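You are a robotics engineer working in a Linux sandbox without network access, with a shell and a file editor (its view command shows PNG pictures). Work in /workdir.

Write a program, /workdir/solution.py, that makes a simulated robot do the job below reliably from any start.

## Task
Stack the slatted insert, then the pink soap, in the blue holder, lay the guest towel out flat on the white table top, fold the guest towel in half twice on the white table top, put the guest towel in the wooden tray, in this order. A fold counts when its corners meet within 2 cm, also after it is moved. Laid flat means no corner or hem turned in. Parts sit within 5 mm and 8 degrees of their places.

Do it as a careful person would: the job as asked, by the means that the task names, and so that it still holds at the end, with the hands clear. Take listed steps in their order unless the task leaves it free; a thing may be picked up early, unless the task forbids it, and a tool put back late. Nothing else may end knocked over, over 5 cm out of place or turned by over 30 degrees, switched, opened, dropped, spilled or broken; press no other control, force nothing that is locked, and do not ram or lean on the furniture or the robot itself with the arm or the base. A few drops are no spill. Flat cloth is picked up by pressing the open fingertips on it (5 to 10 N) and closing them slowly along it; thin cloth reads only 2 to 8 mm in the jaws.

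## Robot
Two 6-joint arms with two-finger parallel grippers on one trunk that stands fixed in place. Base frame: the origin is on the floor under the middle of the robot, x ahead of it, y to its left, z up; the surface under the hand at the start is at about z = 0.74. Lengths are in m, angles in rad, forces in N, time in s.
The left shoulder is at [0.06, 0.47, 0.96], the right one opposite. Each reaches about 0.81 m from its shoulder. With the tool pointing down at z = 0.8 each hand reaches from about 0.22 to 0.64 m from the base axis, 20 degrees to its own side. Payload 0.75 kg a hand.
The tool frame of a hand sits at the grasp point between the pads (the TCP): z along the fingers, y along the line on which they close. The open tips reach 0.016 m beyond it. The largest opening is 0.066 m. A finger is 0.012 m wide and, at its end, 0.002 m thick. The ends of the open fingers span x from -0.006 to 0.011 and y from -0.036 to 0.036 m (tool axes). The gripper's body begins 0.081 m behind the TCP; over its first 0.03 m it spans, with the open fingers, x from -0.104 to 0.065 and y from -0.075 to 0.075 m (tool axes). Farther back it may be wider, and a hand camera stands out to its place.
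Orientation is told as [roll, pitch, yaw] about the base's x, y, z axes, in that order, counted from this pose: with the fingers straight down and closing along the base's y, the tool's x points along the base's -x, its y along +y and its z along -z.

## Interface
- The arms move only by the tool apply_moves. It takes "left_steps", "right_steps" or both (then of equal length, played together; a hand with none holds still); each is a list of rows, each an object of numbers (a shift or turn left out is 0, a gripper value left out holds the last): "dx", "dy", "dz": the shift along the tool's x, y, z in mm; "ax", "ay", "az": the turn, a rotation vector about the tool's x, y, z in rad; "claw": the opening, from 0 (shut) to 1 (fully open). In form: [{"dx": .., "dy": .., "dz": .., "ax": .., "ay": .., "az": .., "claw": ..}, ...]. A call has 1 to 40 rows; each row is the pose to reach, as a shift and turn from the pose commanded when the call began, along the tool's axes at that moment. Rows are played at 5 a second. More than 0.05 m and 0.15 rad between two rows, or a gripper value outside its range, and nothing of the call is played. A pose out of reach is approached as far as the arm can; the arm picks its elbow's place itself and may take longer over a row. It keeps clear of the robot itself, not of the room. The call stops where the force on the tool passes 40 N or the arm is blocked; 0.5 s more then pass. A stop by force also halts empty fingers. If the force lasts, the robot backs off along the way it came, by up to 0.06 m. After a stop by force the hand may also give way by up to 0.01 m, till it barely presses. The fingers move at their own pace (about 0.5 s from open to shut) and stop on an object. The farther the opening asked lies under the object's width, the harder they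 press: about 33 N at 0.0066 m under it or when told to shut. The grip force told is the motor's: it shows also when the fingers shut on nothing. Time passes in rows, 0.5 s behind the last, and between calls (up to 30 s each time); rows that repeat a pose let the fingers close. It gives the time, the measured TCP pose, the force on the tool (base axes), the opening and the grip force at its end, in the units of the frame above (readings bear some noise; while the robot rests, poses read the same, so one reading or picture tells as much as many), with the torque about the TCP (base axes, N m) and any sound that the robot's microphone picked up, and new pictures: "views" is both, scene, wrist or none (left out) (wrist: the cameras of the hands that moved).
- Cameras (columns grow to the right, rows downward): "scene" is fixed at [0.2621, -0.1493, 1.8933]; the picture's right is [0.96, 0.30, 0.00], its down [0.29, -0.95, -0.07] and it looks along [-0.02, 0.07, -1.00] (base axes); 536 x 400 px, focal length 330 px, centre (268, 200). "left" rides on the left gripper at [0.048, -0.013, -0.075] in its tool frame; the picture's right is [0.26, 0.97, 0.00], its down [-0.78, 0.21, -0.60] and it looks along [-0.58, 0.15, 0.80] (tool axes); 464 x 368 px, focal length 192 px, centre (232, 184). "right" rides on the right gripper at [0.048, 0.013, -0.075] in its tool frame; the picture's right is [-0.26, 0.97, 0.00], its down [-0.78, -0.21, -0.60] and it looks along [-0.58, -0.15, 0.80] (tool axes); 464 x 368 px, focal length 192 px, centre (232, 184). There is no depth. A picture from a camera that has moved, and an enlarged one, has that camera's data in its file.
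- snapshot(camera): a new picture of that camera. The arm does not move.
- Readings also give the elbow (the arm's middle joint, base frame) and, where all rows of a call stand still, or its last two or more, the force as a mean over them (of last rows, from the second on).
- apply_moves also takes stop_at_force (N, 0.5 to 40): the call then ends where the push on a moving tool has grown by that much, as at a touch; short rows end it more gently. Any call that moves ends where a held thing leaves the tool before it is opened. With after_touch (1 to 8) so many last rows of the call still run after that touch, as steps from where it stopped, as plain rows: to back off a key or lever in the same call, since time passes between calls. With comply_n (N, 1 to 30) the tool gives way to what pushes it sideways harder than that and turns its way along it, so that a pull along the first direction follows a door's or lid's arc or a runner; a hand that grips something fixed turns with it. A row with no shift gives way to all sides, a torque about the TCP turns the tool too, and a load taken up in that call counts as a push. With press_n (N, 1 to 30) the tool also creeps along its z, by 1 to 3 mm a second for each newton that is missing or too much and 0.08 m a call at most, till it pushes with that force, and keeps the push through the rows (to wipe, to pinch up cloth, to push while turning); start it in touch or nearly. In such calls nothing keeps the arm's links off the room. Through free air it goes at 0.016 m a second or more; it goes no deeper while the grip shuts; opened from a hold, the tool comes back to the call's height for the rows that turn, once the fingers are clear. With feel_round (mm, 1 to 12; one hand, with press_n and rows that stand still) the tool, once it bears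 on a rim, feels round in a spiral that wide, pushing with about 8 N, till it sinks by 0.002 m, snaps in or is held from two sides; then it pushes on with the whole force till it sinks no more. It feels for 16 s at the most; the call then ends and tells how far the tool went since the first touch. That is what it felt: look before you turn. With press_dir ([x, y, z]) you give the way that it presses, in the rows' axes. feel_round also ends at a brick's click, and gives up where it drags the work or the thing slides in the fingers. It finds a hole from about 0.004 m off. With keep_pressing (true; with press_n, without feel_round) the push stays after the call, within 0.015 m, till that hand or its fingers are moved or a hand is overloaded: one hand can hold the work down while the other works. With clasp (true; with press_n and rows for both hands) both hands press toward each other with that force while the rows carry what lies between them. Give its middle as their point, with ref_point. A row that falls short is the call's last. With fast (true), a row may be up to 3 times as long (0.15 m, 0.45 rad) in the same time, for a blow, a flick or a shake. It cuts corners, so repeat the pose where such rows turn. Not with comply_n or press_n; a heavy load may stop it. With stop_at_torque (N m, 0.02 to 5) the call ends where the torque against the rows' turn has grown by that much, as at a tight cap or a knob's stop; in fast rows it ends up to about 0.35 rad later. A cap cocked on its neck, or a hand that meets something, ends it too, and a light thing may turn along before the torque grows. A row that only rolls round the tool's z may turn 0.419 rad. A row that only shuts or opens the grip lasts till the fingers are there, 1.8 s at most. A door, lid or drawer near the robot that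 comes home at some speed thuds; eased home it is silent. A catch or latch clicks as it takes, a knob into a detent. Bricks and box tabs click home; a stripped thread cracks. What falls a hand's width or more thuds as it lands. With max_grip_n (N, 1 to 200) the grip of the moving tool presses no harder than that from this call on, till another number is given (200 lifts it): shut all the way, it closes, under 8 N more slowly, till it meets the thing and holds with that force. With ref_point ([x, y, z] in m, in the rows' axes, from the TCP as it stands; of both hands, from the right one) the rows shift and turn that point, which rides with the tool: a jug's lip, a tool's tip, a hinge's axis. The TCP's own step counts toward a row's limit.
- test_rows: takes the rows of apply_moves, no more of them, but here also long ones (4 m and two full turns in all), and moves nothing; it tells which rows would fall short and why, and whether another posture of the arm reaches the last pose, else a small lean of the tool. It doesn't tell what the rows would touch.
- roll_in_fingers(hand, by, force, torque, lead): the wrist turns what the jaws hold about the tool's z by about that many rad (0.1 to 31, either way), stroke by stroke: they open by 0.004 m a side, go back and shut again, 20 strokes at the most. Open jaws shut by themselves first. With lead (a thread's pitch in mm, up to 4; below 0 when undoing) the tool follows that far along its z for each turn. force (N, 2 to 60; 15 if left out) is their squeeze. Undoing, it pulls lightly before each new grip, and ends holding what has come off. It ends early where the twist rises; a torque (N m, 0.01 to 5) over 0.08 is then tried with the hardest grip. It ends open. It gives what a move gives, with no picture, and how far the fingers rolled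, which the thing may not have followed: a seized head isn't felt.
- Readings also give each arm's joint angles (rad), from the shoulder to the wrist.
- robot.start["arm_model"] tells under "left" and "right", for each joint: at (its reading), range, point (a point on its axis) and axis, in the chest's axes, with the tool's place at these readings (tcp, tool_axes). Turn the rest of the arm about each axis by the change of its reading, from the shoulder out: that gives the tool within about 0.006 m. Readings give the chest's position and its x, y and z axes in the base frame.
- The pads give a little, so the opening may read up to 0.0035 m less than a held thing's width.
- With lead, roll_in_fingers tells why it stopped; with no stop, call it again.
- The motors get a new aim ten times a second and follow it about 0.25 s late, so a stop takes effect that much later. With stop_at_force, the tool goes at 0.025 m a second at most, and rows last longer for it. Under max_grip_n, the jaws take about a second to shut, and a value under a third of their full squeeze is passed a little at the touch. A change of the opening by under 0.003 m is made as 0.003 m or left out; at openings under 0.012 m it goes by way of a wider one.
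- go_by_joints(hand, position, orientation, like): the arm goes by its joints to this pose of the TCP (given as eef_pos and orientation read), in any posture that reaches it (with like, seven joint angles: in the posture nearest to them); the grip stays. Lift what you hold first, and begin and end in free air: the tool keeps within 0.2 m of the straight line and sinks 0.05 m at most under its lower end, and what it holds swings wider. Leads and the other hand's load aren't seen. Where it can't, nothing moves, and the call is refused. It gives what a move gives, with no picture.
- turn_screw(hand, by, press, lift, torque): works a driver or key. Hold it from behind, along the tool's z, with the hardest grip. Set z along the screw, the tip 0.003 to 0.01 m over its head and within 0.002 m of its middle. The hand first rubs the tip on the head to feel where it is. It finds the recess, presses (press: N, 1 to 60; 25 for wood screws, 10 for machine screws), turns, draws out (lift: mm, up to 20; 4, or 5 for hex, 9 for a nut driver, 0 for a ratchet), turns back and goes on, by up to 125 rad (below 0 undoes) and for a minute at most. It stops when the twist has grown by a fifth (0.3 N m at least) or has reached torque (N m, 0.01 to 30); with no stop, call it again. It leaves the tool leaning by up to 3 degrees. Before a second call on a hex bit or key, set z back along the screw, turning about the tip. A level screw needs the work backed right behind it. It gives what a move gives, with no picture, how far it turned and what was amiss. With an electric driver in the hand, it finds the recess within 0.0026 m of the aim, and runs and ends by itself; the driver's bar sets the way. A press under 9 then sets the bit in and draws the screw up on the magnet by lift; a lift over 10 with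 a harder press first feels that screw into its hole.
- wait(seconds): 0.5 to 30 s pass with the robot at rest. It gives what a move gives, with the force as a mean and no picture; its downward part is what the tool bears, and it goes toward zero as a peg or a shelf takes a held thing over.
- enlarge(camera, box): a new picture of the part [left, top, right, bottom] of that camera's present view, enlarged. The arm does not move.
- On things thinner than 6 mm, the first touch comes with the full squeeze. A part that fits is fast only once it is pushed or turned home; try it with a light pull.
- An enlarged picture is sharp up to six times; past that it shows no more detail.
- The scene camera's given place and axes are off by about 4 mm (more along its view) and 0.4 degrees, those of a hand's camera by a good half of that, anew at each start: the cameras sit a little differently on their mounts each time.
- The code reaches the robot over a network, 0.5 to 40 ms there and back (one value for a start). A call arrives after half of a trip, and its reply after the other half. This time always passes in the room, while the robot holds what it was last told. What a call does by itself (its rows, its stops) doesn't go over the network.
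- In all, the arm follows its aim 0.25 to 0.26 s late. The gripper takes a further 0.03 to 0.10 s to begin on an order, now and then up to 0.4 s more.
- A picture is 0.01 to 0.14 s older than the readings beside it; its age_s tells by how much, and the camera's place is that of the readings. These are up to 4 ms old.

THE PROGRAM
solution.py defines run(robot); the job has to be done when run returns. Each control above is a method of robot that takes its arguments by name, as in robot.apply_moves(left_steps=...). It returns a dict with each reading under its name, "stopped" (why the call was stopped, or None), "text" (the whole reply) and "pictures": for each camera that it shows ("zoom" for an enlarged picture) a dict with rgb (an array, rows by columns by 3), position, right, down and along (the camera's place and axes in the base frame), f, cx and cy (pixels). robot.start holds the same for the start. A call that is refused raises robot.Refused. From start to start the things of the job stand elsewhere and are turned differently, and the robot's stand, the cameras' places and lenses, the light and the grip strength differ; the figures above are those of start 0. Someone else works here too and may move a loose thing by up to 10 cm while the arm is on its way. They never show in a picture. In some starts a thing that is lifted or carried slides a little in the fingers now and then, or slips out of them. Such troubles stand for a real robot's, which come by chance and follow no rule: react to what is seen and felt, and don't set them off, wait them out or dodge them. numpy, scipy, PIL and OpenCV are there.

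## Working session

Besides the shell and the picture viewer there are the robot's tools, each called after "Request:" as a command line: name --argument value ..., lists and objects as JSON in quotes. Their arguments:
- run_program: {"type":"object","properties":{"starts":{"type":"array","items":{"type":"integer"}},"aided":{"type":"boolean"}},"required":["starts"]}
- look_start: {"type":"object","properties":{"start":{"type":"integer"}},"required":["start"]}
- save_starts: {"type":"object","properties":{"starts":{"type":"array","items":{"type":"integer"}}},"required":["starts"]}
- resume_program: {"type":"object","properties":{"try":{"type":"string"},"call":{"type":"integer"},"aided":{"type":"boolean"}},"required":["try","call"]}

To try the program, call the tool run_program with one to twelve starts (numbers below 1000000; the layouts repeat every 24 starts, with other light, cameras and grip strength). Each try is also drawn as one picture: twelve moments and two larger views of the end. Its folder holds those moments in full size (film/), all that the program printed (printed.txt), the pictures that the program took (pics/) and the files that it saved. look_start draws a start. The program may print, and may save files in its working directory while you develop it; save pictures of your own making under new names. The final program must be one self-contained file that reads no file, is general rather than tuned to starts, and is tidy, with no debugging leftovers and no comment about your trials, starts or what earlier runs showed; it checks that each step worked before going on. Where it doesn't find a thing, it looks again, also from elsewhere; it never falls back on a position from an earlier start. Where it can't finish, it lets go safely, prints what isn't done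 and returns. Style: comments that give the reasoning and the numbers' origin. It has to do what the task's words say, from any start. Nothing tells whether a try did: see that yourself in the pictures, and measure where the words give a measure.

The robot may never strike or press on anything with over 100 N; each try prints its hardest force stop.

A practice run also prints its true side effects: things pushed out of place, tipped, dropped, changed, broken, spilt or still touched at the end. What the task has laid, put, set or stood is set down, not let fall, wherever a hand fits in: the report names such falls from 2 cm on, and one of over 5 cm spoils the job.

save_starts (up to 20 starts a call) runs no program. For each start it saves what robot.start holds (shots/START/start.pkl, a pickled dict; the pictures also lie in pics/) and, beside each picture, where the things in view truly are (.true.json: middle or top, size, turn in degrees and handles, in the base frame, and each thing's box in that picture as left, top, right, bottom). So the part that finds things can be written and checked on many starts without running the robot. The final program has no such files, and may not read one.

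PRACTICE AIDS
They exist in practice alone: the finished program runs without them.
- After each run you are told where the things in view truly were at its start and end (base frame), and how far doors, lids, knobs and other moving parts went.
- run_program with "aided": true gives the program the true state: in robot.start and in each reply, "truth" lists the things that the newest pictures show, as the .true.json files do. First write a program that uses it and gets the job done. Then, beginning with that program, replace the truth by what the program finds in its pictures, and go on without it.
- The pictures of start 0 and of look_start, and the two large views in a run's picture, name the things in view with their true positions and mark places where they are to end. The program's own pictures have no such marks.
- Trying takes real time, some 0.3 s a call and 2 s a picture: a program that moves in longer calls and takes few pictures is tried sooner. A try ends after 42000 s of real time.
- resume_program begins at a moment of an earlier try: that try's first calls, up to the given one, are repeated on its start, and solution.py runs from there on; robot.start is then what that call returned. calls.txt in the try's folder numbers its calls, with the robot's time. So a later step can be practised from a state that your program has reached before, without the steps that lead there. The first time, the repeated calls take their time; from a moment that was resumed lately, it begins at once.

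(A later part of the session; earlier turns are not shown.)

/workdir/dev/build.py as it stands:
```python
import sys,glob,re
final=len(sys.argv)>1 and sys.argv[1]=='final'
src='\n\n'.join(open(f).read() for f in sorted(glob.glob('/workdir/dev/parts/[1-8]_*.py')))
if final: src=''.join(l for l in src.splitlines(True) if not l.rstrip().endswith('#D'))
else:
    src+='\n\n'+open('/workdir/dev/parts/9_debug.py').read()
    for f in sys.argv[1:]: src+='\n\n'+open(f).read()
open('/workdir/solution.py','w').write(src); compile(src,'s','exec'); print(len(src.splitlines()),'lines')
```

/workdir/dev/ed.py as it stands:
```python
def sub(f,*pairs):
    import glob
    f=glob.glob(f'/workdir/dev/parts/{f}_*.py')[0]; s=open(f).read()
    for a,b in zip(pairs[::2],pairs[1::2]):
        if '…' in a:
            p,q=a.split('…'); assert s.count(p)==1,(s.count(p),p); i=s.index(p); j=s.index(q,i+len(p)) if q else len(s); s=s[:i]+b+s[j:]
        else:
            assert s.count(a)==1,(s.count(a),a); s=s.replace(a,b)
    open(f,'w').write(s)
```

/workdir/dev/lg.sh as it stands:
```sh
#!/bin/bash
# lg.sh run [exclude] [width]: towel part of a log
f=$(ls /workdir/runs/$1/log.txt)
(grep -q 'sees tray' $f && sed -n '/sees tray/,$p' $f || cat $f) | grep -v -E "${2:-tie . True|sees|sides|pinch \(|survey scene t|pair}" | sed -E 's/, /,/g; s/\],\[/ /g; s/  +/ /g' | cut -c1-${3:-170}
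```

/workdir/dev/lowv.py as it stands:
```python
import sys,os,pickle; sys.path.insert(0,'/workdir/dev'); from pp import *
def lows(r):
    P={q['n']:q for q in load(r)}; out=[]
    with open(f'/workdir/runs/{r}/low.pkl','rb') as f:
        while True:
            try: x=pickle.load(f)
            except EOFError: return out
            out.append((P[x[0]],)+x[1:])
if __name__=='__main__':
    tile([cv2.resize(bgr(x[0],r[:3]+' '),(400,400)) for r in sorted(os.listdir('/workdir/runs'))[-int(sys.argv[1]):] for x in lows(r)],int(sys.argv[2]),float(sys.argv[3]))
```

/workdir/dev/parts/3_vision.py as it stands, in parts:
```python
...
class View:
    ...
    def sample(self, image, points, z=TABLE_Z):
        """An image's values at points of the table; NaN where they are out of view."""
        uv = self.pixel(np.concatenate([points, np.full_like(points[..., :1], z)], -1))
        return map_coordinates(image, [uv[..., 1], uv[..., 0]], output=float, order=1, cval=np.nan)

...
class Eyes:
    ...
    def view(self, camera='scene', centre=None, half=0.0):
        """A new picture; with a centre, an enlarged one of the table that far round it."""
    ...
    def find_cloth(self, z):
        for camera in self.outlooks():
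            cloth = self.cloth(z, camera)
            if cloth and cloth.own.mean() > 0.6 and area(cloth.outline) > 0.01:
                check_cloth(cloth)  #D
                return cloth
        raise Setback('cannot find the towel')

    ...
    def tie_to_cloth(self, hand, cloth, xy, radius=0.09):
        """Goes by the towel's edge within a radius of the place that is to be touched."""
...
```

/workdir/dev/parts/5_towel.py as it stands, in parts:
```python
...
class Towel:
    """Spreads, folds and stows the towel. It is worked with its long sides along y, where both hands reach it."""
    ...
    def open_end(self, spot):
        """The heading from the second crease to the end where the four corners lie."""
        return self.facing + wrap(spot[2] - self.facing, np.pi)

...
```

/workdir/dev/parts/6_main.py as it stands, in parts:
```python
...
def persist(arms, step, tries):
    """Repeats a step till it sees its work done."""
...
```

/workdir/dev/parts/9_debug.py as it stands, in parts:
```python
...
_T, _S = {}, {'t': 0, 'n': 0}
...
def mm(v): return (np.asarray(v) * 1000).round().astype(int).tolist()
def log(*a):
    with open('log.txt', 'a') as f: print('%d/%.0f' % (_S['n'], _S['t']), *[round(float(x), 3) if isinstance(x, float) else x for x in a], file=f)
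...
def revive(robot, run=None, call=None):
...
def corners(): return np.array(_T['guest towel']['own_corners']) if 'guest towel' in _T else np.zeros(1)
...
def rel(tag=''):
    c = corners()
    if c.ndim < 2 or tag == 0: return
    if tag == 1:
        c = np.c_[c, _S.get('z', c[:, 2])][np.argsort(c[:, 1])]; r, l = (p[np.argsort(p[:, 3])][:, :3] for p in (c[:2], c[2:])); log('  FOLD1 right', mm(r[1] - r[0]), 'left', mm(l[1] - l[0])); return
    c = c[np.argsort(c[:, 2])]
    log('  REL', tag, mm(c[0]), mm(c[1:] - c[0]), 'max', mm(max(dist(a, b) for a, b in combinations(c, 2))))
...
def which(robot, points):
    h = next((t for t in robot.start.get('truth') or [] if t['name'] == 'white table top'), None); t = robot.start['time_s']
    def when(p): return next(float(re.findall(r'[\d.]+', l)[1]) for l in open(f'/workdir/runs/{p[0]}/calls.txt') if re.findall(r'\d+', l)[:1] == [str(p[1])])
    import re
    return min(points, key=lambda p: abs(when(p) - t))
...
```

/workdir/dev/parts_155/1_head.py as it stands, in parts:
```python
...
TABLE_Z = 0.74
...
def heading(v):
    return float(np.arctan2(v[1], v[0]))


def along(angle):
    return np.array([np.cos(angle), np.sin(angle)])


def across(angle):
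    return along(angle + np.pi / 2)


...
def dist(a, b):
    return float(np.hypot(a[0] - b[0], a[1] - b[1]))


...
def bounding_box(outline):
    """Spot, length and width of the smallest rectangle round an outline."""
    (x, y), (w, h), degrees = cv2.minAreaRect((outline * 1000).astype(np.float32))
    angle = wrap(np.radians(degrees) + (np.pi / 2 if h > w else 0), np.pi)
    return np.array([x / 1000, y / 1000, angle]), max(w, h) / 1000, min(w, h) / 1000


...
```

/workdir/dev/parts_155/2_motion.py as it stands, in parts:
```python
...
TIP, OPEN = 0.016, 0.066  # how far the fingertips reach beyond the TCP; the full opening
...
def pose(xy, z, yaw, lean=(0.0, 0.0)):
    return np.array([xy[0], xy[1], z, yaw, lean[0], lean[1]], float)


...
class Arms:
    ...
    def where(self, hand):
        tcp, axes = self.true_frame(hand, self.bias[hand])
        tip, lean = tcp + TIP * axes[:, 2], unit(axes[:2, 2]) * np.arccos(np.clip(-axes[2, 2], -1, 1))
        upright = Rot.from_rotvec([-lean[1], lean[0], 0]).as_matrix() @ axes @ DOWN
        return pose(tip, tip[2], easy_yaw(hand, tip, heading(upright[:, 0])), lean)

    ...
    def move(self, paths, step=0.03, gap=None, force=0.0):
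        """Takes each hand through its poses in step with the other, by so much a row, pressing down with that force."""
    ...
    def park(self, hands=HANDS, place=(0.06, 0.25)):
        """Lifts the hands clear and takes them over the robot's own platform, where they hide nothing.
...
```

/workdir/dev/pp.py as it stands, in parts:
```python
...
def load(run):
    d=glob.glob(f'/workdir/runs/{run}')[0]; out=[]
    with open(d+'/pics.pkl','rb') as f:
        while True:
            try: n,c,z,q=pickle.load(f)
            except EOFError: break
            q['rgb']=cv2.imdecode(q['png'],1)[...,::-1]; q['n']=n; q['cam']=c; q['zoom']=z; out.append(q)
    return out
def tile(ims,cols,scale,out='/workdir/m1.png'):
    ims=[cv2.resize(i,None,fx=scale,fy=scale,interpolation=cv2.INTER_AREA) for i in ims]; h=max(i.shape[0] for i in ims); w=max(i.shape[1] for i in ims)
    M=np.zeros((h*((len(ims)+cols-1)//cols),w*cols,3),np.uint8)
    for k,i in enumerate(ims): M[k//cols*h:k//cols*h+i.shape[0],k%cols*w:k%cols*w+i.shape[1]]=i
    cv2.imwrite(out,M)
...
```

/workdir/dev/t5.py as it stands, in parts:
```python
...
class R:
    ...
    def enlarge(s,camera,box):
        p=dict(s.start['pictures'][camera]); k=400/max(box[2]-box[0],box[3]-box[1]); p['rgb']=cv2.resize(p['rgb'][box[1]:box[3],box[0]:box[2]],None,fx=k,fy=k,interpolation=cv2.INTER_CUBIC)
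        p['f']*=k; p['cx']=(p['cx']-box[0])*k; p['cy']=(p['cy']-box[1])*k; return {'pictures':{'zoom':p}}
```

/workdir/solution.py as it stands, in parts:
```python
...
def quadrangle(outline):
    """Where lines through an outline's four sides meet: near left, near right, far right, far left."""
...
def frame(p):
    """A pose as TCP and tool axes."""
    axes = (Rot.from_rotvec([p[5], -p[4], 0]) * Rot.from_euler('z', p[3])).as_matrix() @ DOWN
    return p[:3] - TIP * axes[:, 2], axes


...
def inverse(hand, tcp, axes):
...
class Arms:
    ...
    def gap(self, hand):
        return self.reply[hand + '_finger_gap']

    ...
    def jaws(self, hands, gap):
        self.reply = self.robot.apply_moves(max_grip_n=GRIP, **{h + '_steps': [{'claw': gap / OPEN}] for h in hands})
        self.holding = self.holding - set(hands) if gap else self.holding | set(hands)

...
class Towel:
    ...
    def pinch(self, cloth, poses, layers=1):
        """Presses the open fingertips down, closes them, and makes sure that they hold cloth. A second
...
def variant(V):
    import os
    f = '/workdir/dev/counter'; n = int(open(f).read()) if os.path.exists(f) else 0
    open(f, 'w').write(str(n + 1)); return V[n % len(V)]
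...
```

View /workdir/m1.png

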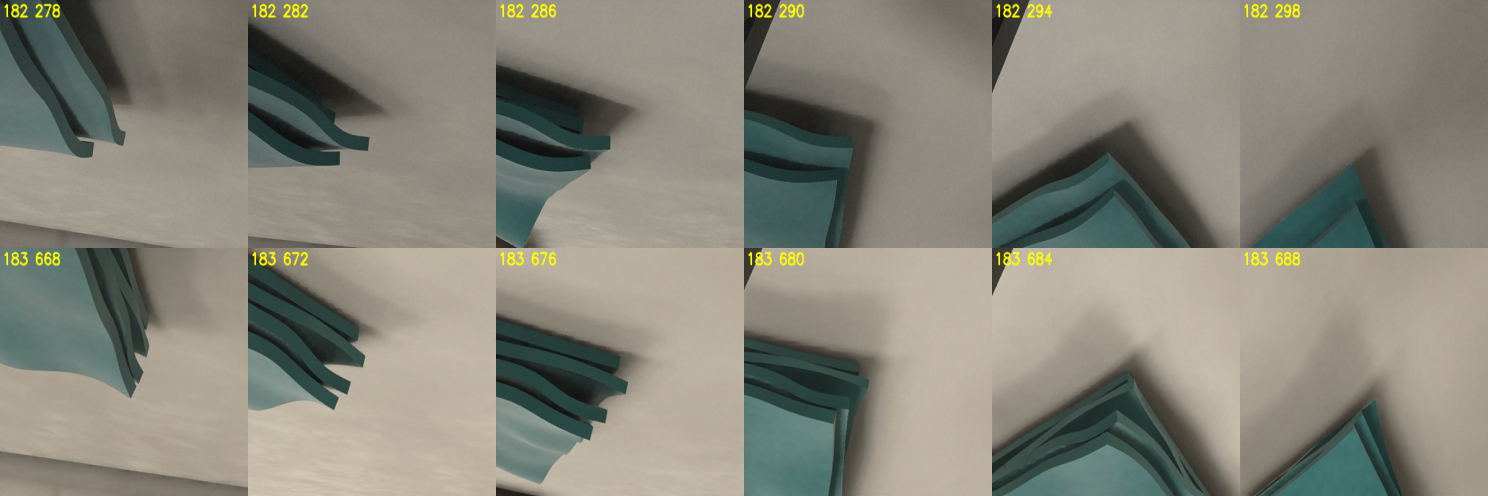

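```bash
cd /workdir/dev; python3 - <<'E'
from ed import sub
sub(3,"def tie_to_cloth(self, hand, cloth, xy, radius=0.09):","def tie_to_cloth(self, hand, cloth, xy):","within a radius of the place","within 9 cm of the place","axis=1) < radius)","axis=1) < 0.09)")
sub(5,"def nipping_pose(",'''def prongs(view, corner, layers):
    """Seen from the side, each layer of a folded corner ends in an upright edge as tall as the cloth is thick.
    Gives the direction across the line of sight and how far each layer reaches in it; None unless all of them show."""
    out, steps = across(heading(corner - view.origin[:2])), np.arange(-0.04, 0.04, 0.00025)
    reach, height = np.meshgrid(steps, TABLE_Z + 0.015 + steps)
    mask = view.sample(view.mask('towel'), corner + reach[..., None] * out, height[..., None]) > 0.5
    profile = np.where(mask, reach, -np.inf).max(1).clip(-1)
    upright = (abs(np.roll(profile, 2) - np.roll(profile, -2)) < 0.0009) & (profile > max(profile.max() - 0.026, -0.04))
    log('  prongs', upright.sum() * 0.25)  #D
    if not 0.0022 < upright.sum() * 0.00025 / layers < 0.005:
        return None
    return out, [np.median(part) for part in np.array_split(profile[upright], layers)]


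def nipping_pose(''',
"    def nip(self, cloth, crease, way):",'''    def corner_spread(self, cloth):
        """The greatest distance between the four corners, from low pictures that the left hand takes on an arc round them."""
        arms, (spot, length, width) = self.arms, bounding_box(cloth.outline)
        end, sights = self.open_end(spot), []
        corner = spot[:2] + along(end) * length / 2 + across(end) * width / 2
        poses = [pose(corner - along(yaw) * 0.22, TABLE_Z + 0.012, yaw, along(yaw) * 0.45) for yaw in end - np.linspace(1.2, 0.55, 4)]
        arms.move({LEFT: pose(poses[0], 0.86, poses[0][3])}, gap=OPEN)
        for p in poses:
            arms.move({LEFT: p}, step=0.015)
            self.eyes.view(LEFT)
            v = self.eyes.view(LEFT, corner, 0.045)
            sights.append(prongs(v, corner, 4))
            with open('low.pkl', 'ab') as o: _pk.dump((_S['n'], v.origin, v.axes, v.white, corner, end, corners()), o)  #D
        arms.move({LEFT: pose(poses[-1], 0.86, poses[-1][3])})
        sights = [sight for sight in sights if sight]
        if len(sights) < 2:
            return np.inf
        found = np.linalg.lstsq(*map(np.array, zip(*sights)), rcond=None)[0].T
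        log('  CORNERS', len(sights), mm(found[1:] - found[0]), mm(max(dist(a, b) for a, b in combinations(found, 2))))  #D
        return max(dist(a, b) for a, b in combinations(found, 2))

    def nip(self, cloth, crease, way):''')
E
cat > x16.py <<'E'
PTS = [('155_start10', 234), ('155_start5', 231), ('155_start9', 616), ('155_start18', 350), ('155_start21', 276), ('155_start1', 193), ('155_start4', 273), ('155_start14', 233), ('155_start9', 288)]
def trayviews(towel):
    arms, eyes = towel.arms, towel.eyes
    cloth = eyes.find_cloth(.76); rel(2)
    spot, length, width = bounding_box(cloth.outline); end = towel.open_end(spot)
    corner = spot[:2] + along(end) * length / 2 + across(end) * width / 2
    for k, (a, back, z, lean) in enumerate(((0.2, .17, .045, .45), (0.45, .17, .045, .45), (0.7, .17, .045, .3), (0.95, .17, .05, .2), (1.2, .17, .05, .1), (1.57, .06, .05, 0), (2.2, .06, .05, 0))):
        yaw = end - a
        p = pose(corner - along(yaw) * back, TABLE_Z + z, yaw, along(yaw) * lean)
        if k == 0: arms.move({RIGHT: pose(p, .88, yaw)}, gap=OPEN)
        arms.move({RIGHT: p}, step=.015)
        eyes.view(RIGHT); v = eyes.view(RIGHT, corner, 0.04)
        with open('low.pkl', 'ab') as o: _pk.dump((_S['n'], v.origin, v.axes, v.white, corner, end, corners()), o)
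_c = Towel.carry
def carry(self, cloth):
    self.corner_spread(cloth); self.arms.park(); _c(self, cloth)
Towel.carry = carry
def run(robot):
    arms, eyes, towel, stack = revive(robot, *which(robot, PTS))
    if persist(arms, towel.step, 7 - towel.folds): trayviews(towel)
E
cd ..; python3 dev/build.py dev/x16.py
```

```text
1435 lines
```

Request:
resume_program --try "155_start9" --call 616 --aided true

```text
start 9: the program ran to its end; ended at 1017 s after 128 calls; force stops 0; side effects: none; picture: runs/184_start9/film.png
truly, at the start (base frame, m): soap holder middle [0.679, 0.233, 0.748], turned 64.0 degrees; slatted insert middle [0.6, 0.363, 0.748], turned 54.0 degrees; guest soap middle [0.387, 0.231, 0.753], turned 150.0 degrees; guest towel middle [0.35, 0.427, 0.762], its own corners [[0.361, 0.525, 0.743], [0.303, 0.405, 0.743], [0.282, 0.377, 0.763], [0.445, 0.513, 0.743]], 26% lying open; white table top top [0.52, 0.08, 0.74], turned -90.0 degrees; towel tray top [0.44, -0.329, 0.746], turned -110.0 degrees; wooden tray middle [0.44, -0.329, 0.751], turned -110.0 degrees
truly, at the end (base frame, m): soap holder middle [0.576, 0.472, 0.748], turned -5.0 degrees; slatted insert middle [0.576, 0.474, 0.754], turned -5.0 degrees; guest soap middle [0.576, 0.473, 0.776], turned 176.0 degrees; guest towel middle [0.442, -0.339, 0.758], its own corners [[0.556, -0.31, 0.758], [0.551, -0.306, 0.765], [0.547, -0.304, 0.772], [0.551, -0.308, 0.749]], 26% lying open; white table top top [0.52, 0.08, 0.74], turned -90.0 degrees; towel tray top [0.44, -0.329, 0.746], turned -110.0 degrees; wooden tray middle [0.44, -0.329, 0.751], turned -110.0 degrees
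```

Request:
resume_program --try "155_start10" --call 234 --aided true

```text
start 10: the program ran to its end; ended at 489 s after 146 calls; force stops 0; side effects: none; picture: runs/185_start10/film.png
truly, at the start (base frame, m): soap holder middle [0.489, 0.285, 0.748], turned -95.0 degrees; slatted insert middle [0.632, 0.187, 0.748], turned -7.0 degrees; guest soap middle [0.435, -0.005, 0.753], turned 109.0 degrees; guest towel middle [0.308, 0.351, 0.761], its own corners [[0.324, 0.444, 0.743], [0.26, 0.33, 0.743], [0.316, 0.203, 0.743], [0.397, 0.438, 0.743]], 28% lying open; white table top top [0.52, -0.02, 0.74], turned -90.0 degrees; towel tray top [0.397, -0.25, 0.746], turned -64.0 degrees; wooden tray middle [0.397, -0.25, 0.751], turned -64.0 degrees
truly, at the end (base frame, m): soap holder middle [0.549, 0.513, 0.748], turned -95.0 degrees; slatted insert middle [0.55, 0.514, 0.754], turned 85.0 degrees; guest soap middle [0.549, 0.512, 0.776], turned 85.0 degrees; guest towel middle [0.394, -0.238, 0.758], its own corners [[0.45, -0.136, 0.749], [0.443, -0.144, 0.772], [0.45, -0.139, 0.766], [0.453, -0.135, 0.755]], 27% lying open; towel tray top [0.397, -0.25, 0.746], turned -64.0 degrees; wooden tray middle [0.397, -0.25, 0.751], turned -64.0 degrees
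```

Request:
resume_program --try "155_start5" --call 231 --aided true

```text
start 5: the program ran to its end; ended at 500 s after 139 calls; force stops 0; side effects: none; picture: runs/186_start5/film.png
truly, at the start (base frame, m): soap holder middle [0.702, 0.304, 0.748], turned 30.0 degrees; slatted insert middle [0.549, 0.301, 0.748], turned -95.0 degrees; guest soap middle [0.593, 0.037, 0.753], turned -121.0 degrees; guest towel middle [0.312, 0.338, 0.758], its own corners [[0.318, 0.448, 0.743], [0.258, 0.33, 0.743], [0.284, 0.201, 0.743], [0.409, 0.437, 0.744]], 38% lying open; white table top top [0.52, -0.02, 0.74], turned -90.0 degrees; towel tray top [0.496, -0.392, 0.746], turned -65.0 degrees; wooden tray middle [0.496, -0.392, 0.751], turned -65.0 degrees
truly, at the end (base frame, m): soap holder middle [0.594, 0.507, 0.748], turned 31.0 degrees; slatted insert middle [0.593, 0.509, 0.754], turned -149.0 degrees; guest soap middle [0.594, 0.505, 0.776], turned -149.0 degrees; guest towel middle [0.482, -0.387, 0.76], its own corners [[0.555, -0.287, 0.763], [0.539, -0.288, 0.755], [0.539, -0.292, 0.749], [0.459, -0.321, 0.771]], 26% lying open; white table top top [0.52, -0.02, 0.74], turned -90.0 degrees; towel tray top [0.496, -0.392, 0.746], turned -65.0 degrees; wooden tray middle [0.496, -0.392, 0.751], turned -65.0 degrees
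```

```bash
cd /workdir; for d in $(ls runs | tail -3); do dev/lg.sh $d "survey|sees|peek|cloth|sides|tie|bear|pinch|extent|FOLD|creep|low|end" 100 | cut -d' ' -f2- | tr '\n' ';'; echo; done; python3 dev/lowv.py 3 11 0.42
```

```text
gaps [112];REL 2 [440,137,743] [[1,-4,9 1,4,23 0,9,29]] max 13;REL 2 [516,116,743] [[5,0,8 -4,3,21 -8,3,27]] max 13;prongs 14.0;prongs 12.75;prongs 12.75;prongs 13.25;!! left None ["row 1 (row 1: the arm can't take that pose from this posture; short by 0.021 ;CORNERS 4 [[4,1 -4,3 -8,4]] 13;nip 10.6;nip 9.2;REL 2 [551,-308,749] [[5,-2,9 0,2,16 -4,4,23]] max 11;REL 2 [551,-308,749] [[5,-2,9 0,2,16 -4,4,23]] max 11;
gaps [118];REL 2 [474,148,744] [[-6,1,5 8,5,26 5,9,34]] max 15;REL 2 [500,224,744] [[-1,-5,6 -6,9,25 -12,6,33]] max 16;prongs 19.5;prongs 17.25;prongs 14.5;prongs 14.5;CORNERS 4 [[-2,-5 -21,15 -11,5]] 27;nip 7.4;nip 8.4;nip 7.0;reanchor right [4,5,-1,-25,22,19];REL 2 [481,-139,749] [[3,1,6 0,-2,16 -7,-5,25]] max 12;REL 2 [450,-136,749] [[3,1,6 0,-3,17 -7,-8,23]] max 13;REL 2 [450,-136,749] [[3,1,6 0,-3,17 -7,-8,23]] max 13;
gaps [90];REL 2 [464,124,743] [[8,1,4 13,-11,15 -30,95,30]] max 114;REL 2 [489,121,743] [[-1,8,5 9,15,15 -87,-46,30]] max 114;prongs 14.0;prongs 9.5;prongs 9.0;prongs 9.5;CORNERS 4 [[-1,8 30,-11 -36,48]] 89;nip 13.0;nip 11.1;REL 2 [571,-314,749] [[2,4,6 18,1,14 -85,-13,21]] max 104;REL 2 [539,-292,749] [[0,4,6 16,5,14 -80,-29,22]] max 102;REL 2 [539,-292,749] [[0,4,6 16,5,14 -80,-29,22]] max 102;
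```

View /workdir/m1.png

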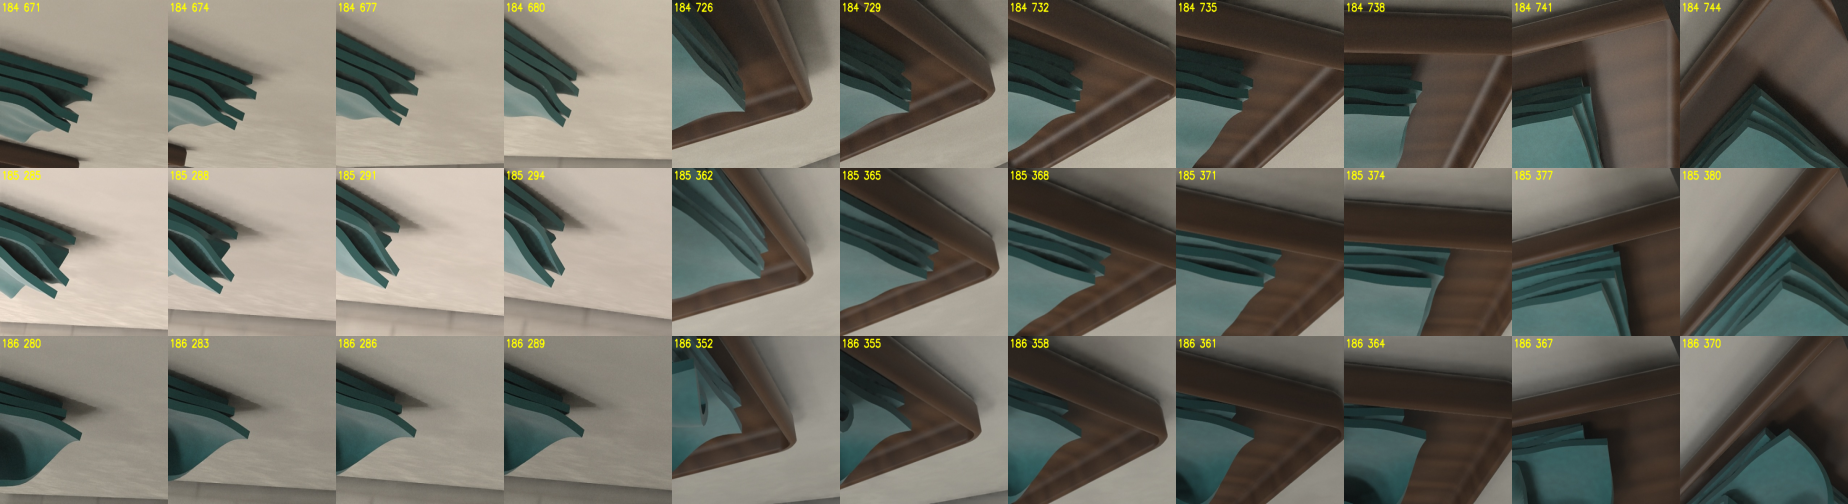

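```bash
cd /workdir
cat > dev/x15.py <<'E'
PTS = [('155_start10', 234), ('155_start5', 231), ('155_start9', 616), ('155_start18', 350), ('155_start21', 276)]
def fold2(self, cloth):
    arms = self.arms; flip, depth, lean, side, stages = V = variant(VS); log('V', V)
    near_left, near_right, far_right, far_left = quadrangle(cloth.outline)
    left, right = (near_left + far_left) / 2, (near_right + far_right) / 2
    way = heading(right - left)
    def on_strip(end, ahead, z, pitch): return pose(end + along(way) * ahead + across(way) * side, z, way + flip * np.pi, along(way) * pitch)
    self.pinch(cloth, {LEFT: on_strip(left, depth, TABLE_Z + 0.006, lean)}, layers=2)
    way, right = -np.pi / 2, np.array([0.39, 0.11])
    arms.move({LEFT: [on_strip(left, -0.03, 0.78, lean - .1), on_strip(right, -0.34, 0.86, 0.4)]})
    drawn = self.eyes.cloth(cloth.z)
    near_left, near_right, far_right, far_left = quadrangle(drawn.outline[drawn.outline[:, 1] < drawn.outline[:, 1].min() + 0.12])
    right, way = (near_right + far_right) / 2, heading(far_right - near_right) - np.pi / 2
    if PEEK: arms.move({RIGHT: [pose([.4, -.1], .92, 1.5), pose([.50, -.02], .83, 1.9, along(1.7) * .4)]})
    for stage in stages:
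        arms.move({LEFT: on_strip(right, *stage)})
        if PEEK: self.eyes.view(RIGHT); self.robot.enlarge(camera='right', box=[150, 120, 360, 330])
    log('gap', mm(arms.gap(LEFT) * 10))
    arms.jaws([LEFT], OPEN)
    if PEEK: self.robot.enlarge(camera='right', box=[150, 120, 360, 330])
    arms.move({LEFT: on_strip(right, stage[0] + .037, stage[1] + .05, stage[2] + .2)}, step=0.01)
    if PEEK: self.robot.enlarge(camera='right', box=[150, 120, 360, 330])
    arms.move({LEFT: on_strip(right, -0.03, 0.92, 0.0)})
Towel.fold_across = fold2
def run(robot):
    arms, eyes, towel, stack = revive(robot, *which(robot, PTS))
    persist(arms, towel.step, 1); c = eyes.find_cloth(.752); rel(towel.folds)
PEEK = 1
VS = [(0, .028, .8, .006, ((-0.30, 0.88, 0.3), (-0.20, 0.89, -0.2), (-0.12, 0.86, -0.5), (-.037, 0.79, -0.65)))]
E
echo 0 > dev/counter; python3 dev/build.py dev/x15.py; cat > dev/rz.py <<'E'
import sys,os; sys.path.insert(0,'/workdir/dev'); from pp import *
tile([cv2.resize(bgr(q,r[:3]+' '),(400,400))[::-1,::-1] for r in sorted(os.listdir('/workdir/runs'))[-int(sys.argv[1]):] for q in load(r) if q['zoom'] and q['cam']=='right'],int(sys.argv[2]),float(sys.argv[3]))
E
python3 - <<'E'
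import sys; sys.path.insert(0,'/workdir')
from solution import *
for flip in (0,1):
  for y,z,p in ((.17,.75,.95 if not flip else .68),(.3,.75,.95 if not flip else .68),(.45,.86,.4),(.41,.88,.3),(.31,.89,-.2),(.23,.86,-.6),(.15,.8,-.9),(.13,.8,-1.2)):
    q=pose([.4,y],z,-np.pi/2+flip*np.pi,[0,-p]); print(flip,y,p,inverse(LEFT,*frame(q)))
E
```

```text
1444 lines
0 0.17 0.95 [-0.351  0.706  2.017 -1.596  0.87   2.618]
0 0.3 0.95 [ 0.016  0.678  2.105 -1.31   1.     2.711]
0 0.45 0.4 [ 0.186  0.175  2.067 -0.463  1.029  2.024]
0 0.41 0.3 [ 0.011  0.103  2.055 -0.355  1.016  1.775]
0 0.31 -0.2 [-0.538  0.238  1.804  0.183  1.209  0.958]
0 0.23 -0.6 [-0.816  0.633  1.382  0.397  1.588  0.667]
0 0.15 -0.9 [-0.963  1.24   0.556  0.538  2.081  0.691]
0 0.13 -1.2 [-1.01   1.502  0.196  0.823  2.399  0.895]
1 0.17 0.68 [-0.45   0.605  1.982 -1.268  0.635 -0.926]
1 0.3 0.68 [-0.101  0.545  2.129 -1.132  0.763 -0.705]
1 0.45 0.4 [ 0.186  0.175  2.067 -0.463  1.029 -1.117]
1 0.41 0.3 [ 0.011  0.103  2.055 -0.355  1.016 -1.366]
1 0.31 -0.2 [-0.538  0.238  1.804  0.183  1.209 -2.183]
1 0.23 -0.6 [-0.816  0.633  1.382  0.397  1.588 -2.474]
1 0.15 -0.9 [-0.963  1.24   0.556  0.538  2.081 -2.45 ]
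1 0.13 -1.2 [-1.01   1.502  0.196  0.823  2.399 -2.246]
```

Request:
resume_program --try "155_start5" --call 231 --aided true

```text
start 5: the program crashed; ended at 378 s after 21 calls; force stops 0; side effects: guest towel is still touched; picture: runs/187_start5/film.png
truly, at the start (base frame, m): soap holder middle [0.702, 0.304, 0.748], turned 30.0 degrees; slatted insert middle [0.549, 0.301, 0.748], turned -95.0 degrees; guest soap middle [0.593, 0.037, 0.753], turned -121.0 degrees; guest towel middle [0.312, 0.338, 0.758], its own corners [[0.318, 0.448, 0.743], [0.258, 0.33, 0.743], [0.284, 0.201, 0.743], [0.409, 0.437, 0.744]], 38% lying open; white table top top [0.52, -0.02, 0.74], turned -90.0 degrees; towel tray top [0.496, -0.392, 0.746], turned -65.0 degrees; wooden tray middle [0.496, -0.392, 0.751], turned -65.0 degrees
truly, at the end (base frame, m): soap holder middle [0.594, 0.507, 0.748], turned 31.0 degrees; slatted insert middle [0.593, 0.509, 0.754], turned -149.0 degrees; guest soap middle [0.594, 0.505, 0.776], turned -149.0 degrees; guest towel middle [0.397, 0.302, 0.78], its own corners [[0.409, 0.457, 0.855], [0.465, 0.124, 0.746], [0.457, 0.123, 0.743], [0.404, 0.462, 0.853]], 39% lying open; white table top top [0.52, -0.02, 0.74], turned -90.0 degrees; towel tray top [0.496, -0.392, 0.746], turned -65.0 degrees; wooden tray middle [0.496, -0.392, 0.751], turned -65.0 degrees
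Traceback (most recent call last):
  File "solution.py", line 1442, in run
    persist(arms, towel.step, 1); c = eyes.find_cloth(.752); rel(towel.folds)
    ~~~~~~~^^^^^^^^^^^^^^^^^^^^^
  File "solution.py", line 1311, in persist
    if step():
       ~~~~^^
  File "solution.py", line 1277, in step
    self.fold_across(cloth)
    ~~~~~~~~~~~~~~~~^^^^^^^
  File "solution.py", line 1432, in fold2
    if PEEK: self.eyes.view(RIGHT); self.robot.enlarge(camera='right', box=[150, 120, 360, 330])
                                    ^^^^^^^^^^
AttributeError: 'Towel' object has no attribute 'robot'
```

```bash
cd /workdir; for d in $(ls runs | tail -1); do dev/lg.sh $d "survey|sees|peek|cloth|sides|tie|bear|pinch|extent|FOLD|creep|low|end| V " 100 | cut -d' ' -f2- | tr '\n' ';'; echo; done; python3 dev/rz.py 1 3 0.9
```

```text
gaps [85];Traceback (most recent call last):
  File "/workdir/dev/rz.py", line 2, in <module>
    tile([cv2.resize(bgr(q,r[:3]+' '),(400,400))[::-1,::-1] for r in sorted(os.listdir('/workdir/runs'))[-int(sys.argv[1]):] for q in load(r) if q['zoom'] and q['cam']=='right'],int(sys.argv[2]),float(sys.argv[3]))
    ~~~~^^^^^^^^^^^^^^^^^^^^^^^^^^^^^^^^^^^^^^^^^^^^^^^^^^^^^^^^^^^^^^^^^^^^^^^^^^^^^^^^^^^^^^^^^^^^^^^^^^^^^^^^^^^^^^^^^^^^^^^^^^^^^^^^^^^^^^^^^^^^^^^^^^^^^^^^^^^^^^^^^^^^^^^^^^^^^^^^^^^^^^^^^^^^^^^^^^^^^^^^^^^^^^
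  File "/workdir/dev/pp.py", line 11, in tile
    ims=[cv2.resize(i,None,fx=scale,fy=scale,interpolation=cv2.INTER_AREA) for i in ims]; h=max(i.shape[0] for i in ims); w=max(i.shape[1] for i in ims)
                                                                                            ~~~^^^^^^^^^^^^^^^^^^^^^^^^^
ValueError: max() iterable argument is empty
```

View /workdir/m1.png

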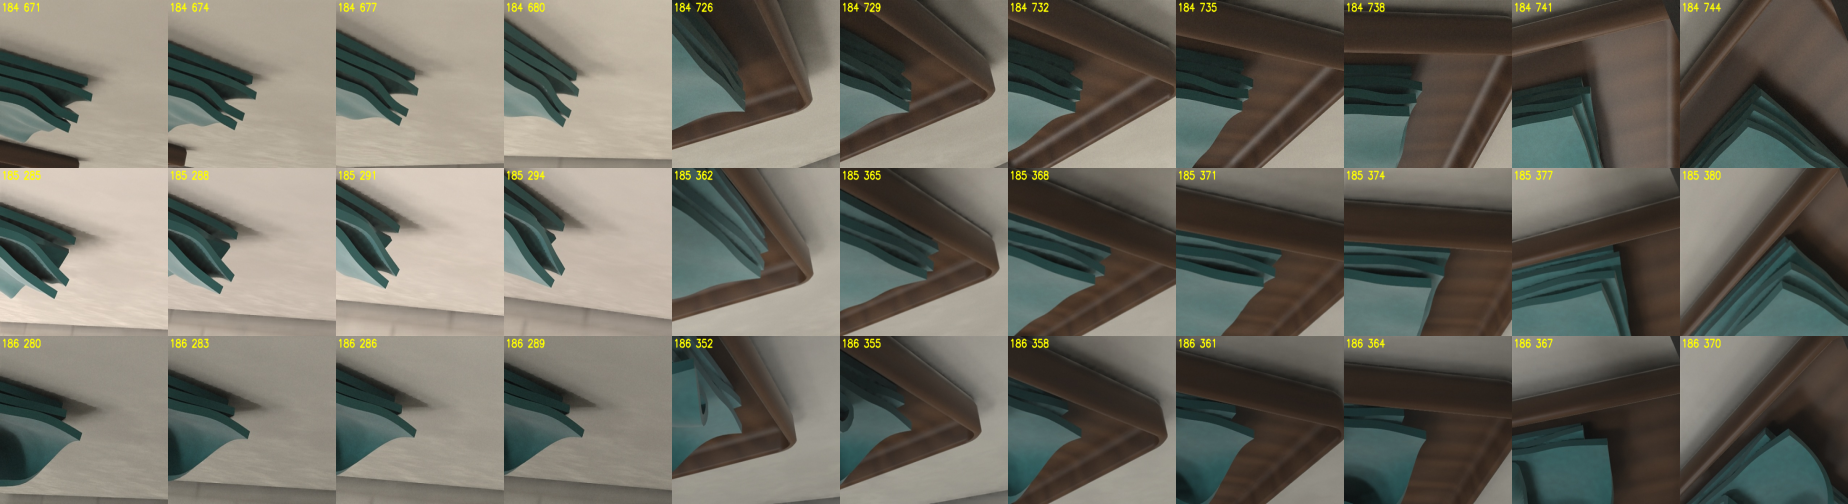

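```bash
cd /workdir; sed -i 's/self\.robot\.enlarge/arms.robot.enlarge/' dev/x15.py; python3 dev/build.py dev/x15.py; cat > dev/lo.sh <<'E'
#!/bin/bash
cd /workdir; for d in $(ls runs | tail -$1); do echo -n "$d "; dev/lg.sh $d "survey|sees|peek|cloth|sides|tie|bear|pinch \(|extent|creep| low | end | V |${2:-zzz}" 110 | cut -d' ' -f2- | tr '\n' ';'; echo; done
E
chmod +x dev/lo.sh
```

```text
1444 lines
```

Request:
resume_program --try "155_start5" --call 231 --aided true

```text
start 5: the program ran to its end; ended at 394 s after 41 calls; force stops 0; side effects: none; picture: runs/188_start5/film.png
truly, at the start (base frame, m): soap holder middle [0.702, 0.304, 0.748], turned 30.0 degrees; slatted insert middle [0.549, 0.301, 0.748], turned -95.0 degrees; guest soap middle [0.593, 0.037, 0.753], turned -121.0 degrees; guest towel middle [0.312, 0.338, 0.758], its own corners [[0.318, 0.448, 0.743], [0.258, 0.33, 0.743], [0.284, 0.201, 0.743], [0.409, 0.437, 0.744]], 38% lying open; white table top top [0.52, -0.02, 0.74], turned -90.0 degrees; towel tray top [0.496, -0.392, 0.746], turned -65.0 degrees; wooden tray middle [0.496, -0.392, 0.751], turned -65.0 degrees
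truly, at the end (base frame, m): soap holder middle [0.594, 0.507, 0.748], turned 31.0 degrees; slatted insert middle [0.593, 0.509, 0.754], turned -149.0 degrees; guest soap middle [0.594, 0.505, 0.776], turned -149.0 degrees; guest towel middle [0.403, 0.21, 0.753], its own corners [[0.479, 0.114, 0.755], [0.473, 0.125, 0.748], [0.464, 0.125, 0.743], [0.477, 0.121, 0.761]], 27% lying open; white table top top [0.52, -0.02, 0.74], turned -90.0 degrees; towel tray top [0.496, -0.392, 0.746], turned -65.0 degrees
```

```bash
cd /workdir; rm m1.png; dev/lo.sh 1; python3 dev/rz.py 1 3 0.9
```

```text
188_start5 FOLD1 right [8,1,3] left [1,-8,11];gaps [90];gap 85;REL 2 [464,125,743] [[9,0,5 15,-11,12 13,-4,18]] max 19;
```

View /workdir/m1.png

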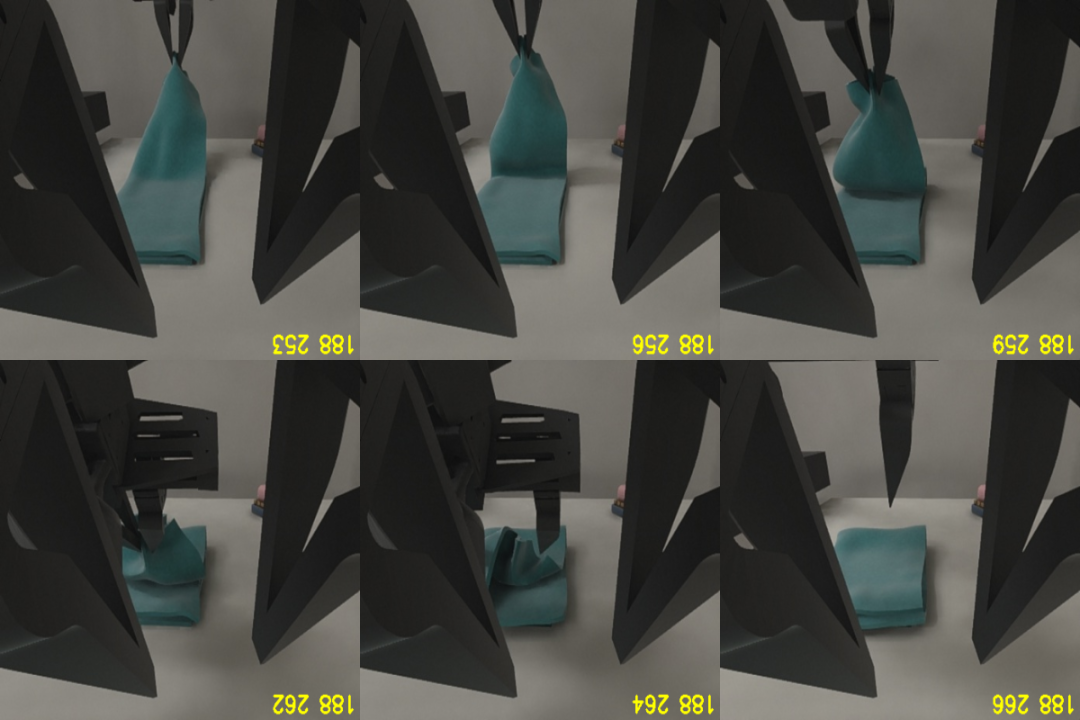

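```bash
cd /workdir; python3 - <<'E'
s=open('dev/x15.py').read()
s=s.replace("np.array([0.39, 0.11])","np.array([0.37, 0.18] if flip else [0.39, 0.11])").replace("on_strip(right, -0.34, 0.86, 0.4)","on_strip(right, *((-.32, .875, .2) if flip else (-0.34, 0.86, 0.4)))")
s=s.replace("on_strip(right, stage[0] + .037, stage[1] + .05, stage[2] + .2)}, step=0.01","on_strip(right, .035, stage[1], stage[2] + .15)}, step=0.008").replace("on_strip(right, -0.03, 0.92, 0.0)","on_strip(right, 0.03, 0.90, -0.1)")
s=s[:s.index('PEEK = 1')]+'''PEEK = 0
VS = [(0, .028, .8, .006, ((-0.30, 0.88, 0.3), (-0.20, 0.89, -0.2), (-0.12, 0.86, -0.5), (-.037, 0.79, -0.65))),
      (1, .028, .65, .006, ((-0.29, 0.885, 0.1), (-0.20, 0.89, -0.4), (-0.12, 0.86, -0.8), (-.035, 0.785, -1.15)))]
'''
open('dev/x15.py','w').write(s)
E
echo 0 > dev/counter; python3 dev/build.py dev/x15.py
```

```text
1445 lines
```

Request:
resume_program --try "155_start5" --call 231 --aided true

```text
start 5: the program ran to its end; ended at 387 s after 29 calls; force stops 0; side effects: none; picture: runs/189_start5/film.png
truly, at the start (base frame, m): soap holder middle [0.702, 0.304, 0.748], turned 30.0 degrees; slatted insert middle [0.549, 0.301, 0.748], turned -95.0 degrees; guest soap middle [0.593, 0.037, 0.753], turned -121.0 degrees; guest towel middle [0.312, 0.338, 0.758], its own corners [[0.318, 0.448, 0.743], [0.258, 0.33, 0.743], [0.284, 0.201, 0.743], [0.409, 0.437, 0.744]], 38% lying open; white table top top [0.52, -0.02, 0.74], turned -90.0 degrees; towel tray top [0.496, -0.392, 0.746], turned -65.0 degrees; wooden tray middle [0.496, -0.392, 0.751], turned -65.0 degrees
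truly, at the end (base frame, m): soap holder middle [0.594, 0.507, 0.748], turned 31.0 degrees; slatted insert middle [0.593, 0.509, 0.754], turned -149.0 degrees; guest soap middle [0.594, 0.505, 0.776], turned -149.0 degrees; guest towel middle [0.4, 0.214, 0.755], its own corners [[0.477, 0.114, 0.755], [0.466, 0.122, 0.747], [0.457, 0.122, 0.743], [0.412, 0.209, 0.785]], 26% lying open; white table top top [0.52, -0.02, 0.74], turned -90.0 degrees; towel tray top [0.496, -0.392, 0.746], turned -65.0 degrees
```

Request:
resume_program --try "155_start5" --call 231 --aided true

```text
start 5: the program ran to its end; ended at 396 s after 30 calls; force stops 0; side effects: none; picture: runs/190_start5/film.png
truly, at the start (base frame, m): soap holder middle [0.702, 0.304, 0.748], turned 30.0 degrees; slatted insert middle [0.549, 0.301, 0.748], turned -95.0 degrees; guest soap middle [0.593, 0.037, 0.753], turned -121.0 degrees; guest towel middle [0.312, 0.338, 0.758], its own corners [[0.318, 0.448, 0.743], [0.258, 0.33, 0.743], [0.284, 0.201, 0.743], [0.409, 0.437, 0.744]], 38% lying open; white table top top [0.52, -0.02, 0.74], turned -90.0 degrees; towel tray top [0.496, -0.392, 0.746], turned -65.0 degrees; wooden tray middle [0.496, -0.392, 0.751], turned -65.0 degrees
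truly, at the end (base frame, m): soap holder middle [0.594, 0.507, 0.748], turned 31.0 degrees; slatted insert middle [0.593, 0.509, 0.754], turned -149.0 degrees; guest soap middle [0.594, 0.505, 0.776], turned -149.0 degrees; guest towel middle [0.384, 0.275, 0.753], its own corners [[0.474, 0.18, 0.746], [0.456, 0.198, 0.747], [0.447, 0.197, 0.743], [0.358, 0.268, 0.764]], 28% lying open; white table top top [0.52, -0.02, 0.74], turned -90.0 degrees; towel tray top [0.496, -0.392, 0.746], turned -65.0 degrees
```

Request:
resume_program --try "155_start10" --call 234 --aided true

```text
start 10: the program ran to its end; ended at 371 s after 30 calls; force stops 0; side effects: none; picture: runs/191_start10/film.png
truly, at the start (base frame, m): soap holder middle [0.489, 0.285, 0.748], turned -95.0 degrees; slatted insert middle [0.632, 0.187, 0.748], turned -7.0 degrees; guest soap middle [0.435, -0.005, 0.753], turned 109.0 degrees; guest towel middle [0.308, 0.351, 0.761], its own corners [[0.324, 0.444, 0.743], [0.26, 0.33, 0.743], [0.316, 0.203, 0.743], [0.397, 0.438, 0.743]], 28% lying open; white table top top [0.52, -0.02, 0.74], turned -90.0 degrees; towel tray top [0.397, -0.25, 0.746], turned -64.0 degrees; wooden tray middle [0.397, -0.25, 0.751], turned -64.0 degrees
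truly, at the end (base frame, m): soap holder middle [0.549, 0.513, 0.748], turned -95.0 degrees; slatted insert middle [0.55, 0.514, 0.754], turned 85.0 degrees; guest soap middle [0.549, 0.512, 0.776], turned 85.0 degrees; guest towel middle [0.406, 0.238, 0.753], its own corners [[0.474, 0.148, 0.744], [0.48, 0.157, 0.778], [0.484, 0.154, 0.769], [0.467, 0.149, 0.749]], 26% lying open; white table top top [0.52, -0.02, 0.74], turned -90.0 degrees; towel tray top [0.397, -0.25, 0.746], turned -64.0 degrees; wooden tray middle [0.397, -0.25, 0.751], turned -64.0 degrees
```

Request:
resume_program --try "155_start10" --call 234 --aided true

```text
start 10: the program ran to its end; ended at 380 s after 31 calls; force stops 0; side effects: none; picture: runs/192_start10/film.png
truly, at the start (base frame, m): soap holder middle [0.489, 0.285, 0.748], turned -95.0 degrees; slatted insert middle [0.632, 0.187, 0.748], turned -7.0 degrees; guest soap middle [0.435, -0.005, 0.753], turned 109.0 degrees; guest towel middle [0.308, 0.351, 0.761], its own corners [[0.324, 0.444, 0.743], [0.26, 0.33, 0.743], [0.316, 0.203, 0.743], [0.397, 0.438, 0.743]], 28% lying open; white table top top [0.52, -0.02, 0.74], turned -90.0 degrees; towel tray top [0.397, -0.25, 0.746], turned -64.0 degrees; wooden tray middle [0.397, -0.25, 0.751], turned -64.0 degrees
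truly, at the end (base frame, m): soap holder middle [0.549, 0.513, 0.748], turned -95.0 degrees; slatted insert middle [0.55, 0.514, 0.754], turned 85.0 degrees; guest soap middle [0.549, 0.512, 0.776], turned 85.0 degrees; guest towel middle [0.392, 0.292, 0.753], its own corners [[0.466, 0.213, 0.744], [0.455, 0.195, 0.774], [0.456, 0.191, 0.767], [0.459, 0.214, 0.749]], 27% lying open; white table top top [0.52, -0.02, 0.74], turned -90.0 degrees; towel tray top [0.397, -0.25, 0.746], turned -64.0 degrees; wooden tray middle [0.397, -0.25, 0.751], turned -64.0 degrees
```

```bash
cd /workdir; dev/lo.sh 4
```

```text
189_start5 FOLD1 right [8,1,3] left [1,-8,11];gaps [85];gap 85;REL 2 [457,122,743] [[9,0,4 20,-8,12 -45,87,42]] max 115;
190_start5 FOLD1 right [8,1,3] left [1,-8,11];gaps [127];gap 127;REL 2 [447,197,743] [[27,-17,3 9,1,4 -89,71,21]] max 146;
191_start10 FOLD1 right [-7,2,5] left [-3,-6,6];gaps [118];gap 110;REL 2 [474,148,744] [[-7,1,5 10,6,25 6,9,34]] max 18;
192_start10 FOLD1 right [-7,2,5] left [-3,-6,6];gaps [131];gap 127;REL 2 [466,213,744] [[-7,1,5 -10,-22,23 -11,-18,30]] max 24;
```

```bash
cd /workdir; python3 - <<'E'
s=open('dev/x15.py').read()
s=s.replace("if PEEK: arms.move({RIGHT: [pose([.4, -.1], .92, 1.5), pose([.50, -.02], .83, 1.9, along(1.7) * .4)]})","if PEEK: arms.move({RIGHT: [pose([.2, -.1], .97, 1.2), pose([.20, right[1] + .0], .87, .45, along(.45) * .45)]})")
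s=s.replace("if PEEK: self.eyes.view(RIGHT); arms.robot.enlarge(camera='right', box=[150, 120, 360, 330])","if PEEK: self.eyes.view(RIGHT); arms.robot.enlarge(camera='right', box=[120, 60, 420, 360])").replace("[150, 120, 360, 330]","[120, 60, 420, 360]").replace('PEEK = 0','PEEK = 1')
open('dev/x15.py','w').write(s)
E
echo 0 > dev/counter; python3 dev/build.py dev/x15.py
```

```text
1445 lines
```

Request:
resume_program --try "155_start5" --call 231 --aided true

```text
start 5: the program ran to its end; ended at 392 s after 41 calls; force stops 0; side effects: none; picture: runs/193_start5/film.png
truly, at the start (base frame, m): soap holder middle [0.702, 0.304, 0.748], turned 30.0 degrees; slatted insert middle [0.549, 0.301, 0.748], turned -95.0 degrees; guest soap middle [0.593, 0.037, 0.753], turned -121.0 degrees; guest towel middle [0.312, 0.338, 0.758], its own corners [[0.318, 0.448, 0.743], [0.258, 0.33, 0.743], [0.284, 0.201, 0.743], [0.409, 0.437, 0.744]], 38% lying open; white table top top [0.52, -0.02, 0.74], turned -90.0 degrees; towel tray top [0.496, -0.392, 0.746], turned -65.0 degrees; wooden tray middle [0.496, -0.392, 0.751], turned -65.0 degrees
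truly, at the end (base frame, m): soap holder middle [0.594, 0.507, 0.748], turned 31.0 degrees; slatted insert middle [0.593, 0.509, 0.754], turned -149.0 degrees; guest soap middle [0.594, 0.505, 0.776], turned -149.0 degrees; guest towel middle [0.404, 0.214, 0.755], its own corners [[0.477, 0.112, 0.757], [0.472, 0.124, 0.747], [0.464, 0.124, 0.743], [0.433, 0.217, 0.776]], 26% lying open; white table top top [0.52, -0.02, 0.74], turned -90.0 degrees; towel tray top [0.496, -0.392, 0.746], turned -65.0 degrees
```

Request:
resume_program --try "155_start5" --call 231 --aided true

```text
start 5: the program ran to its end; ended at 400 s after 42 calls; force stops 0; side effects: none; picture: runs/194_start5/film.png
truly, at the start (base frame, m): soap holder middle [0.702, 0.304, 0.748], turned 30.0 degrees; slatted insert middle [0.549, 0.301, 0.748], turned -95.0 degrees; guest soap middle [0.593, 0.037, 0.753], turned -121.0 degrees; guest towel middle [0.312, 0.338, 0.758], its own corners [[0.318, 0.448, 0.743], [0.258, 0.33, 0.743], [0.284, 0.201, 0.743], [0.409, 0.437, 0.744]], 38% lying open; white table top top [0.52, -0.02, 0.74], turned -90.0 degrees; towel tray top [0.496, -0.392, 0.746], turned -65.0 degrees; wooden tray middle [0.496, -0.392, 0.751], turned -65.0 degrees
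truly, at the end (base frame, m): soap holder middle [0.594, 0.507, 0.748], turned 31.0 degrees; slatted insert middle [0.593, 0.509, 0.754], turned -149.0 degrees; guest soap middle [0.594, 0.505, 0.776], turned -149.0 degrees; guest towel middle [0.381, 0.282, 0.755], its own corners [[0.466, 0.185, 0.753], [0.452, 0.194, 0.748], [0.443, 0.194, 0.743], [0.383, 0.316, 0.766]], 27% lying open; white table top top [0.52, -0.02, 0.74], turned -90.0 degrees; towel tray top [0.496, -0.392, 0.746], turned -65.0 degrees
```

```bash
cd /workdir; rm m1.png; dev/lo.sh 2; python3 dev/rz.py 2 6 0.7
```

```text
193_start5 FOLD1 right [8,1,3] left [1,-8,11];gaps [90];gap 87;REL 2 [464,124,743] [[8,0,4 13,-12,14 -31,93,33]] max 114;
194_start5 FOLD1 right [8,1,3] left [1,-8,11];gaps [130];!! left None ['row 4 (row 4: the arm would meet the other arm; short by 0.028 m and 0.087 rad)'] [ 0.3;gap 130;!! left None ['row 1 (row 1: the arm would meet the other arm; short by 0.009 m and 0.017 rad)'] [ 0.3;REL 2 [443,194,743] [[9,0,5 23,-9,10 -60,122,23]] max 155;
```

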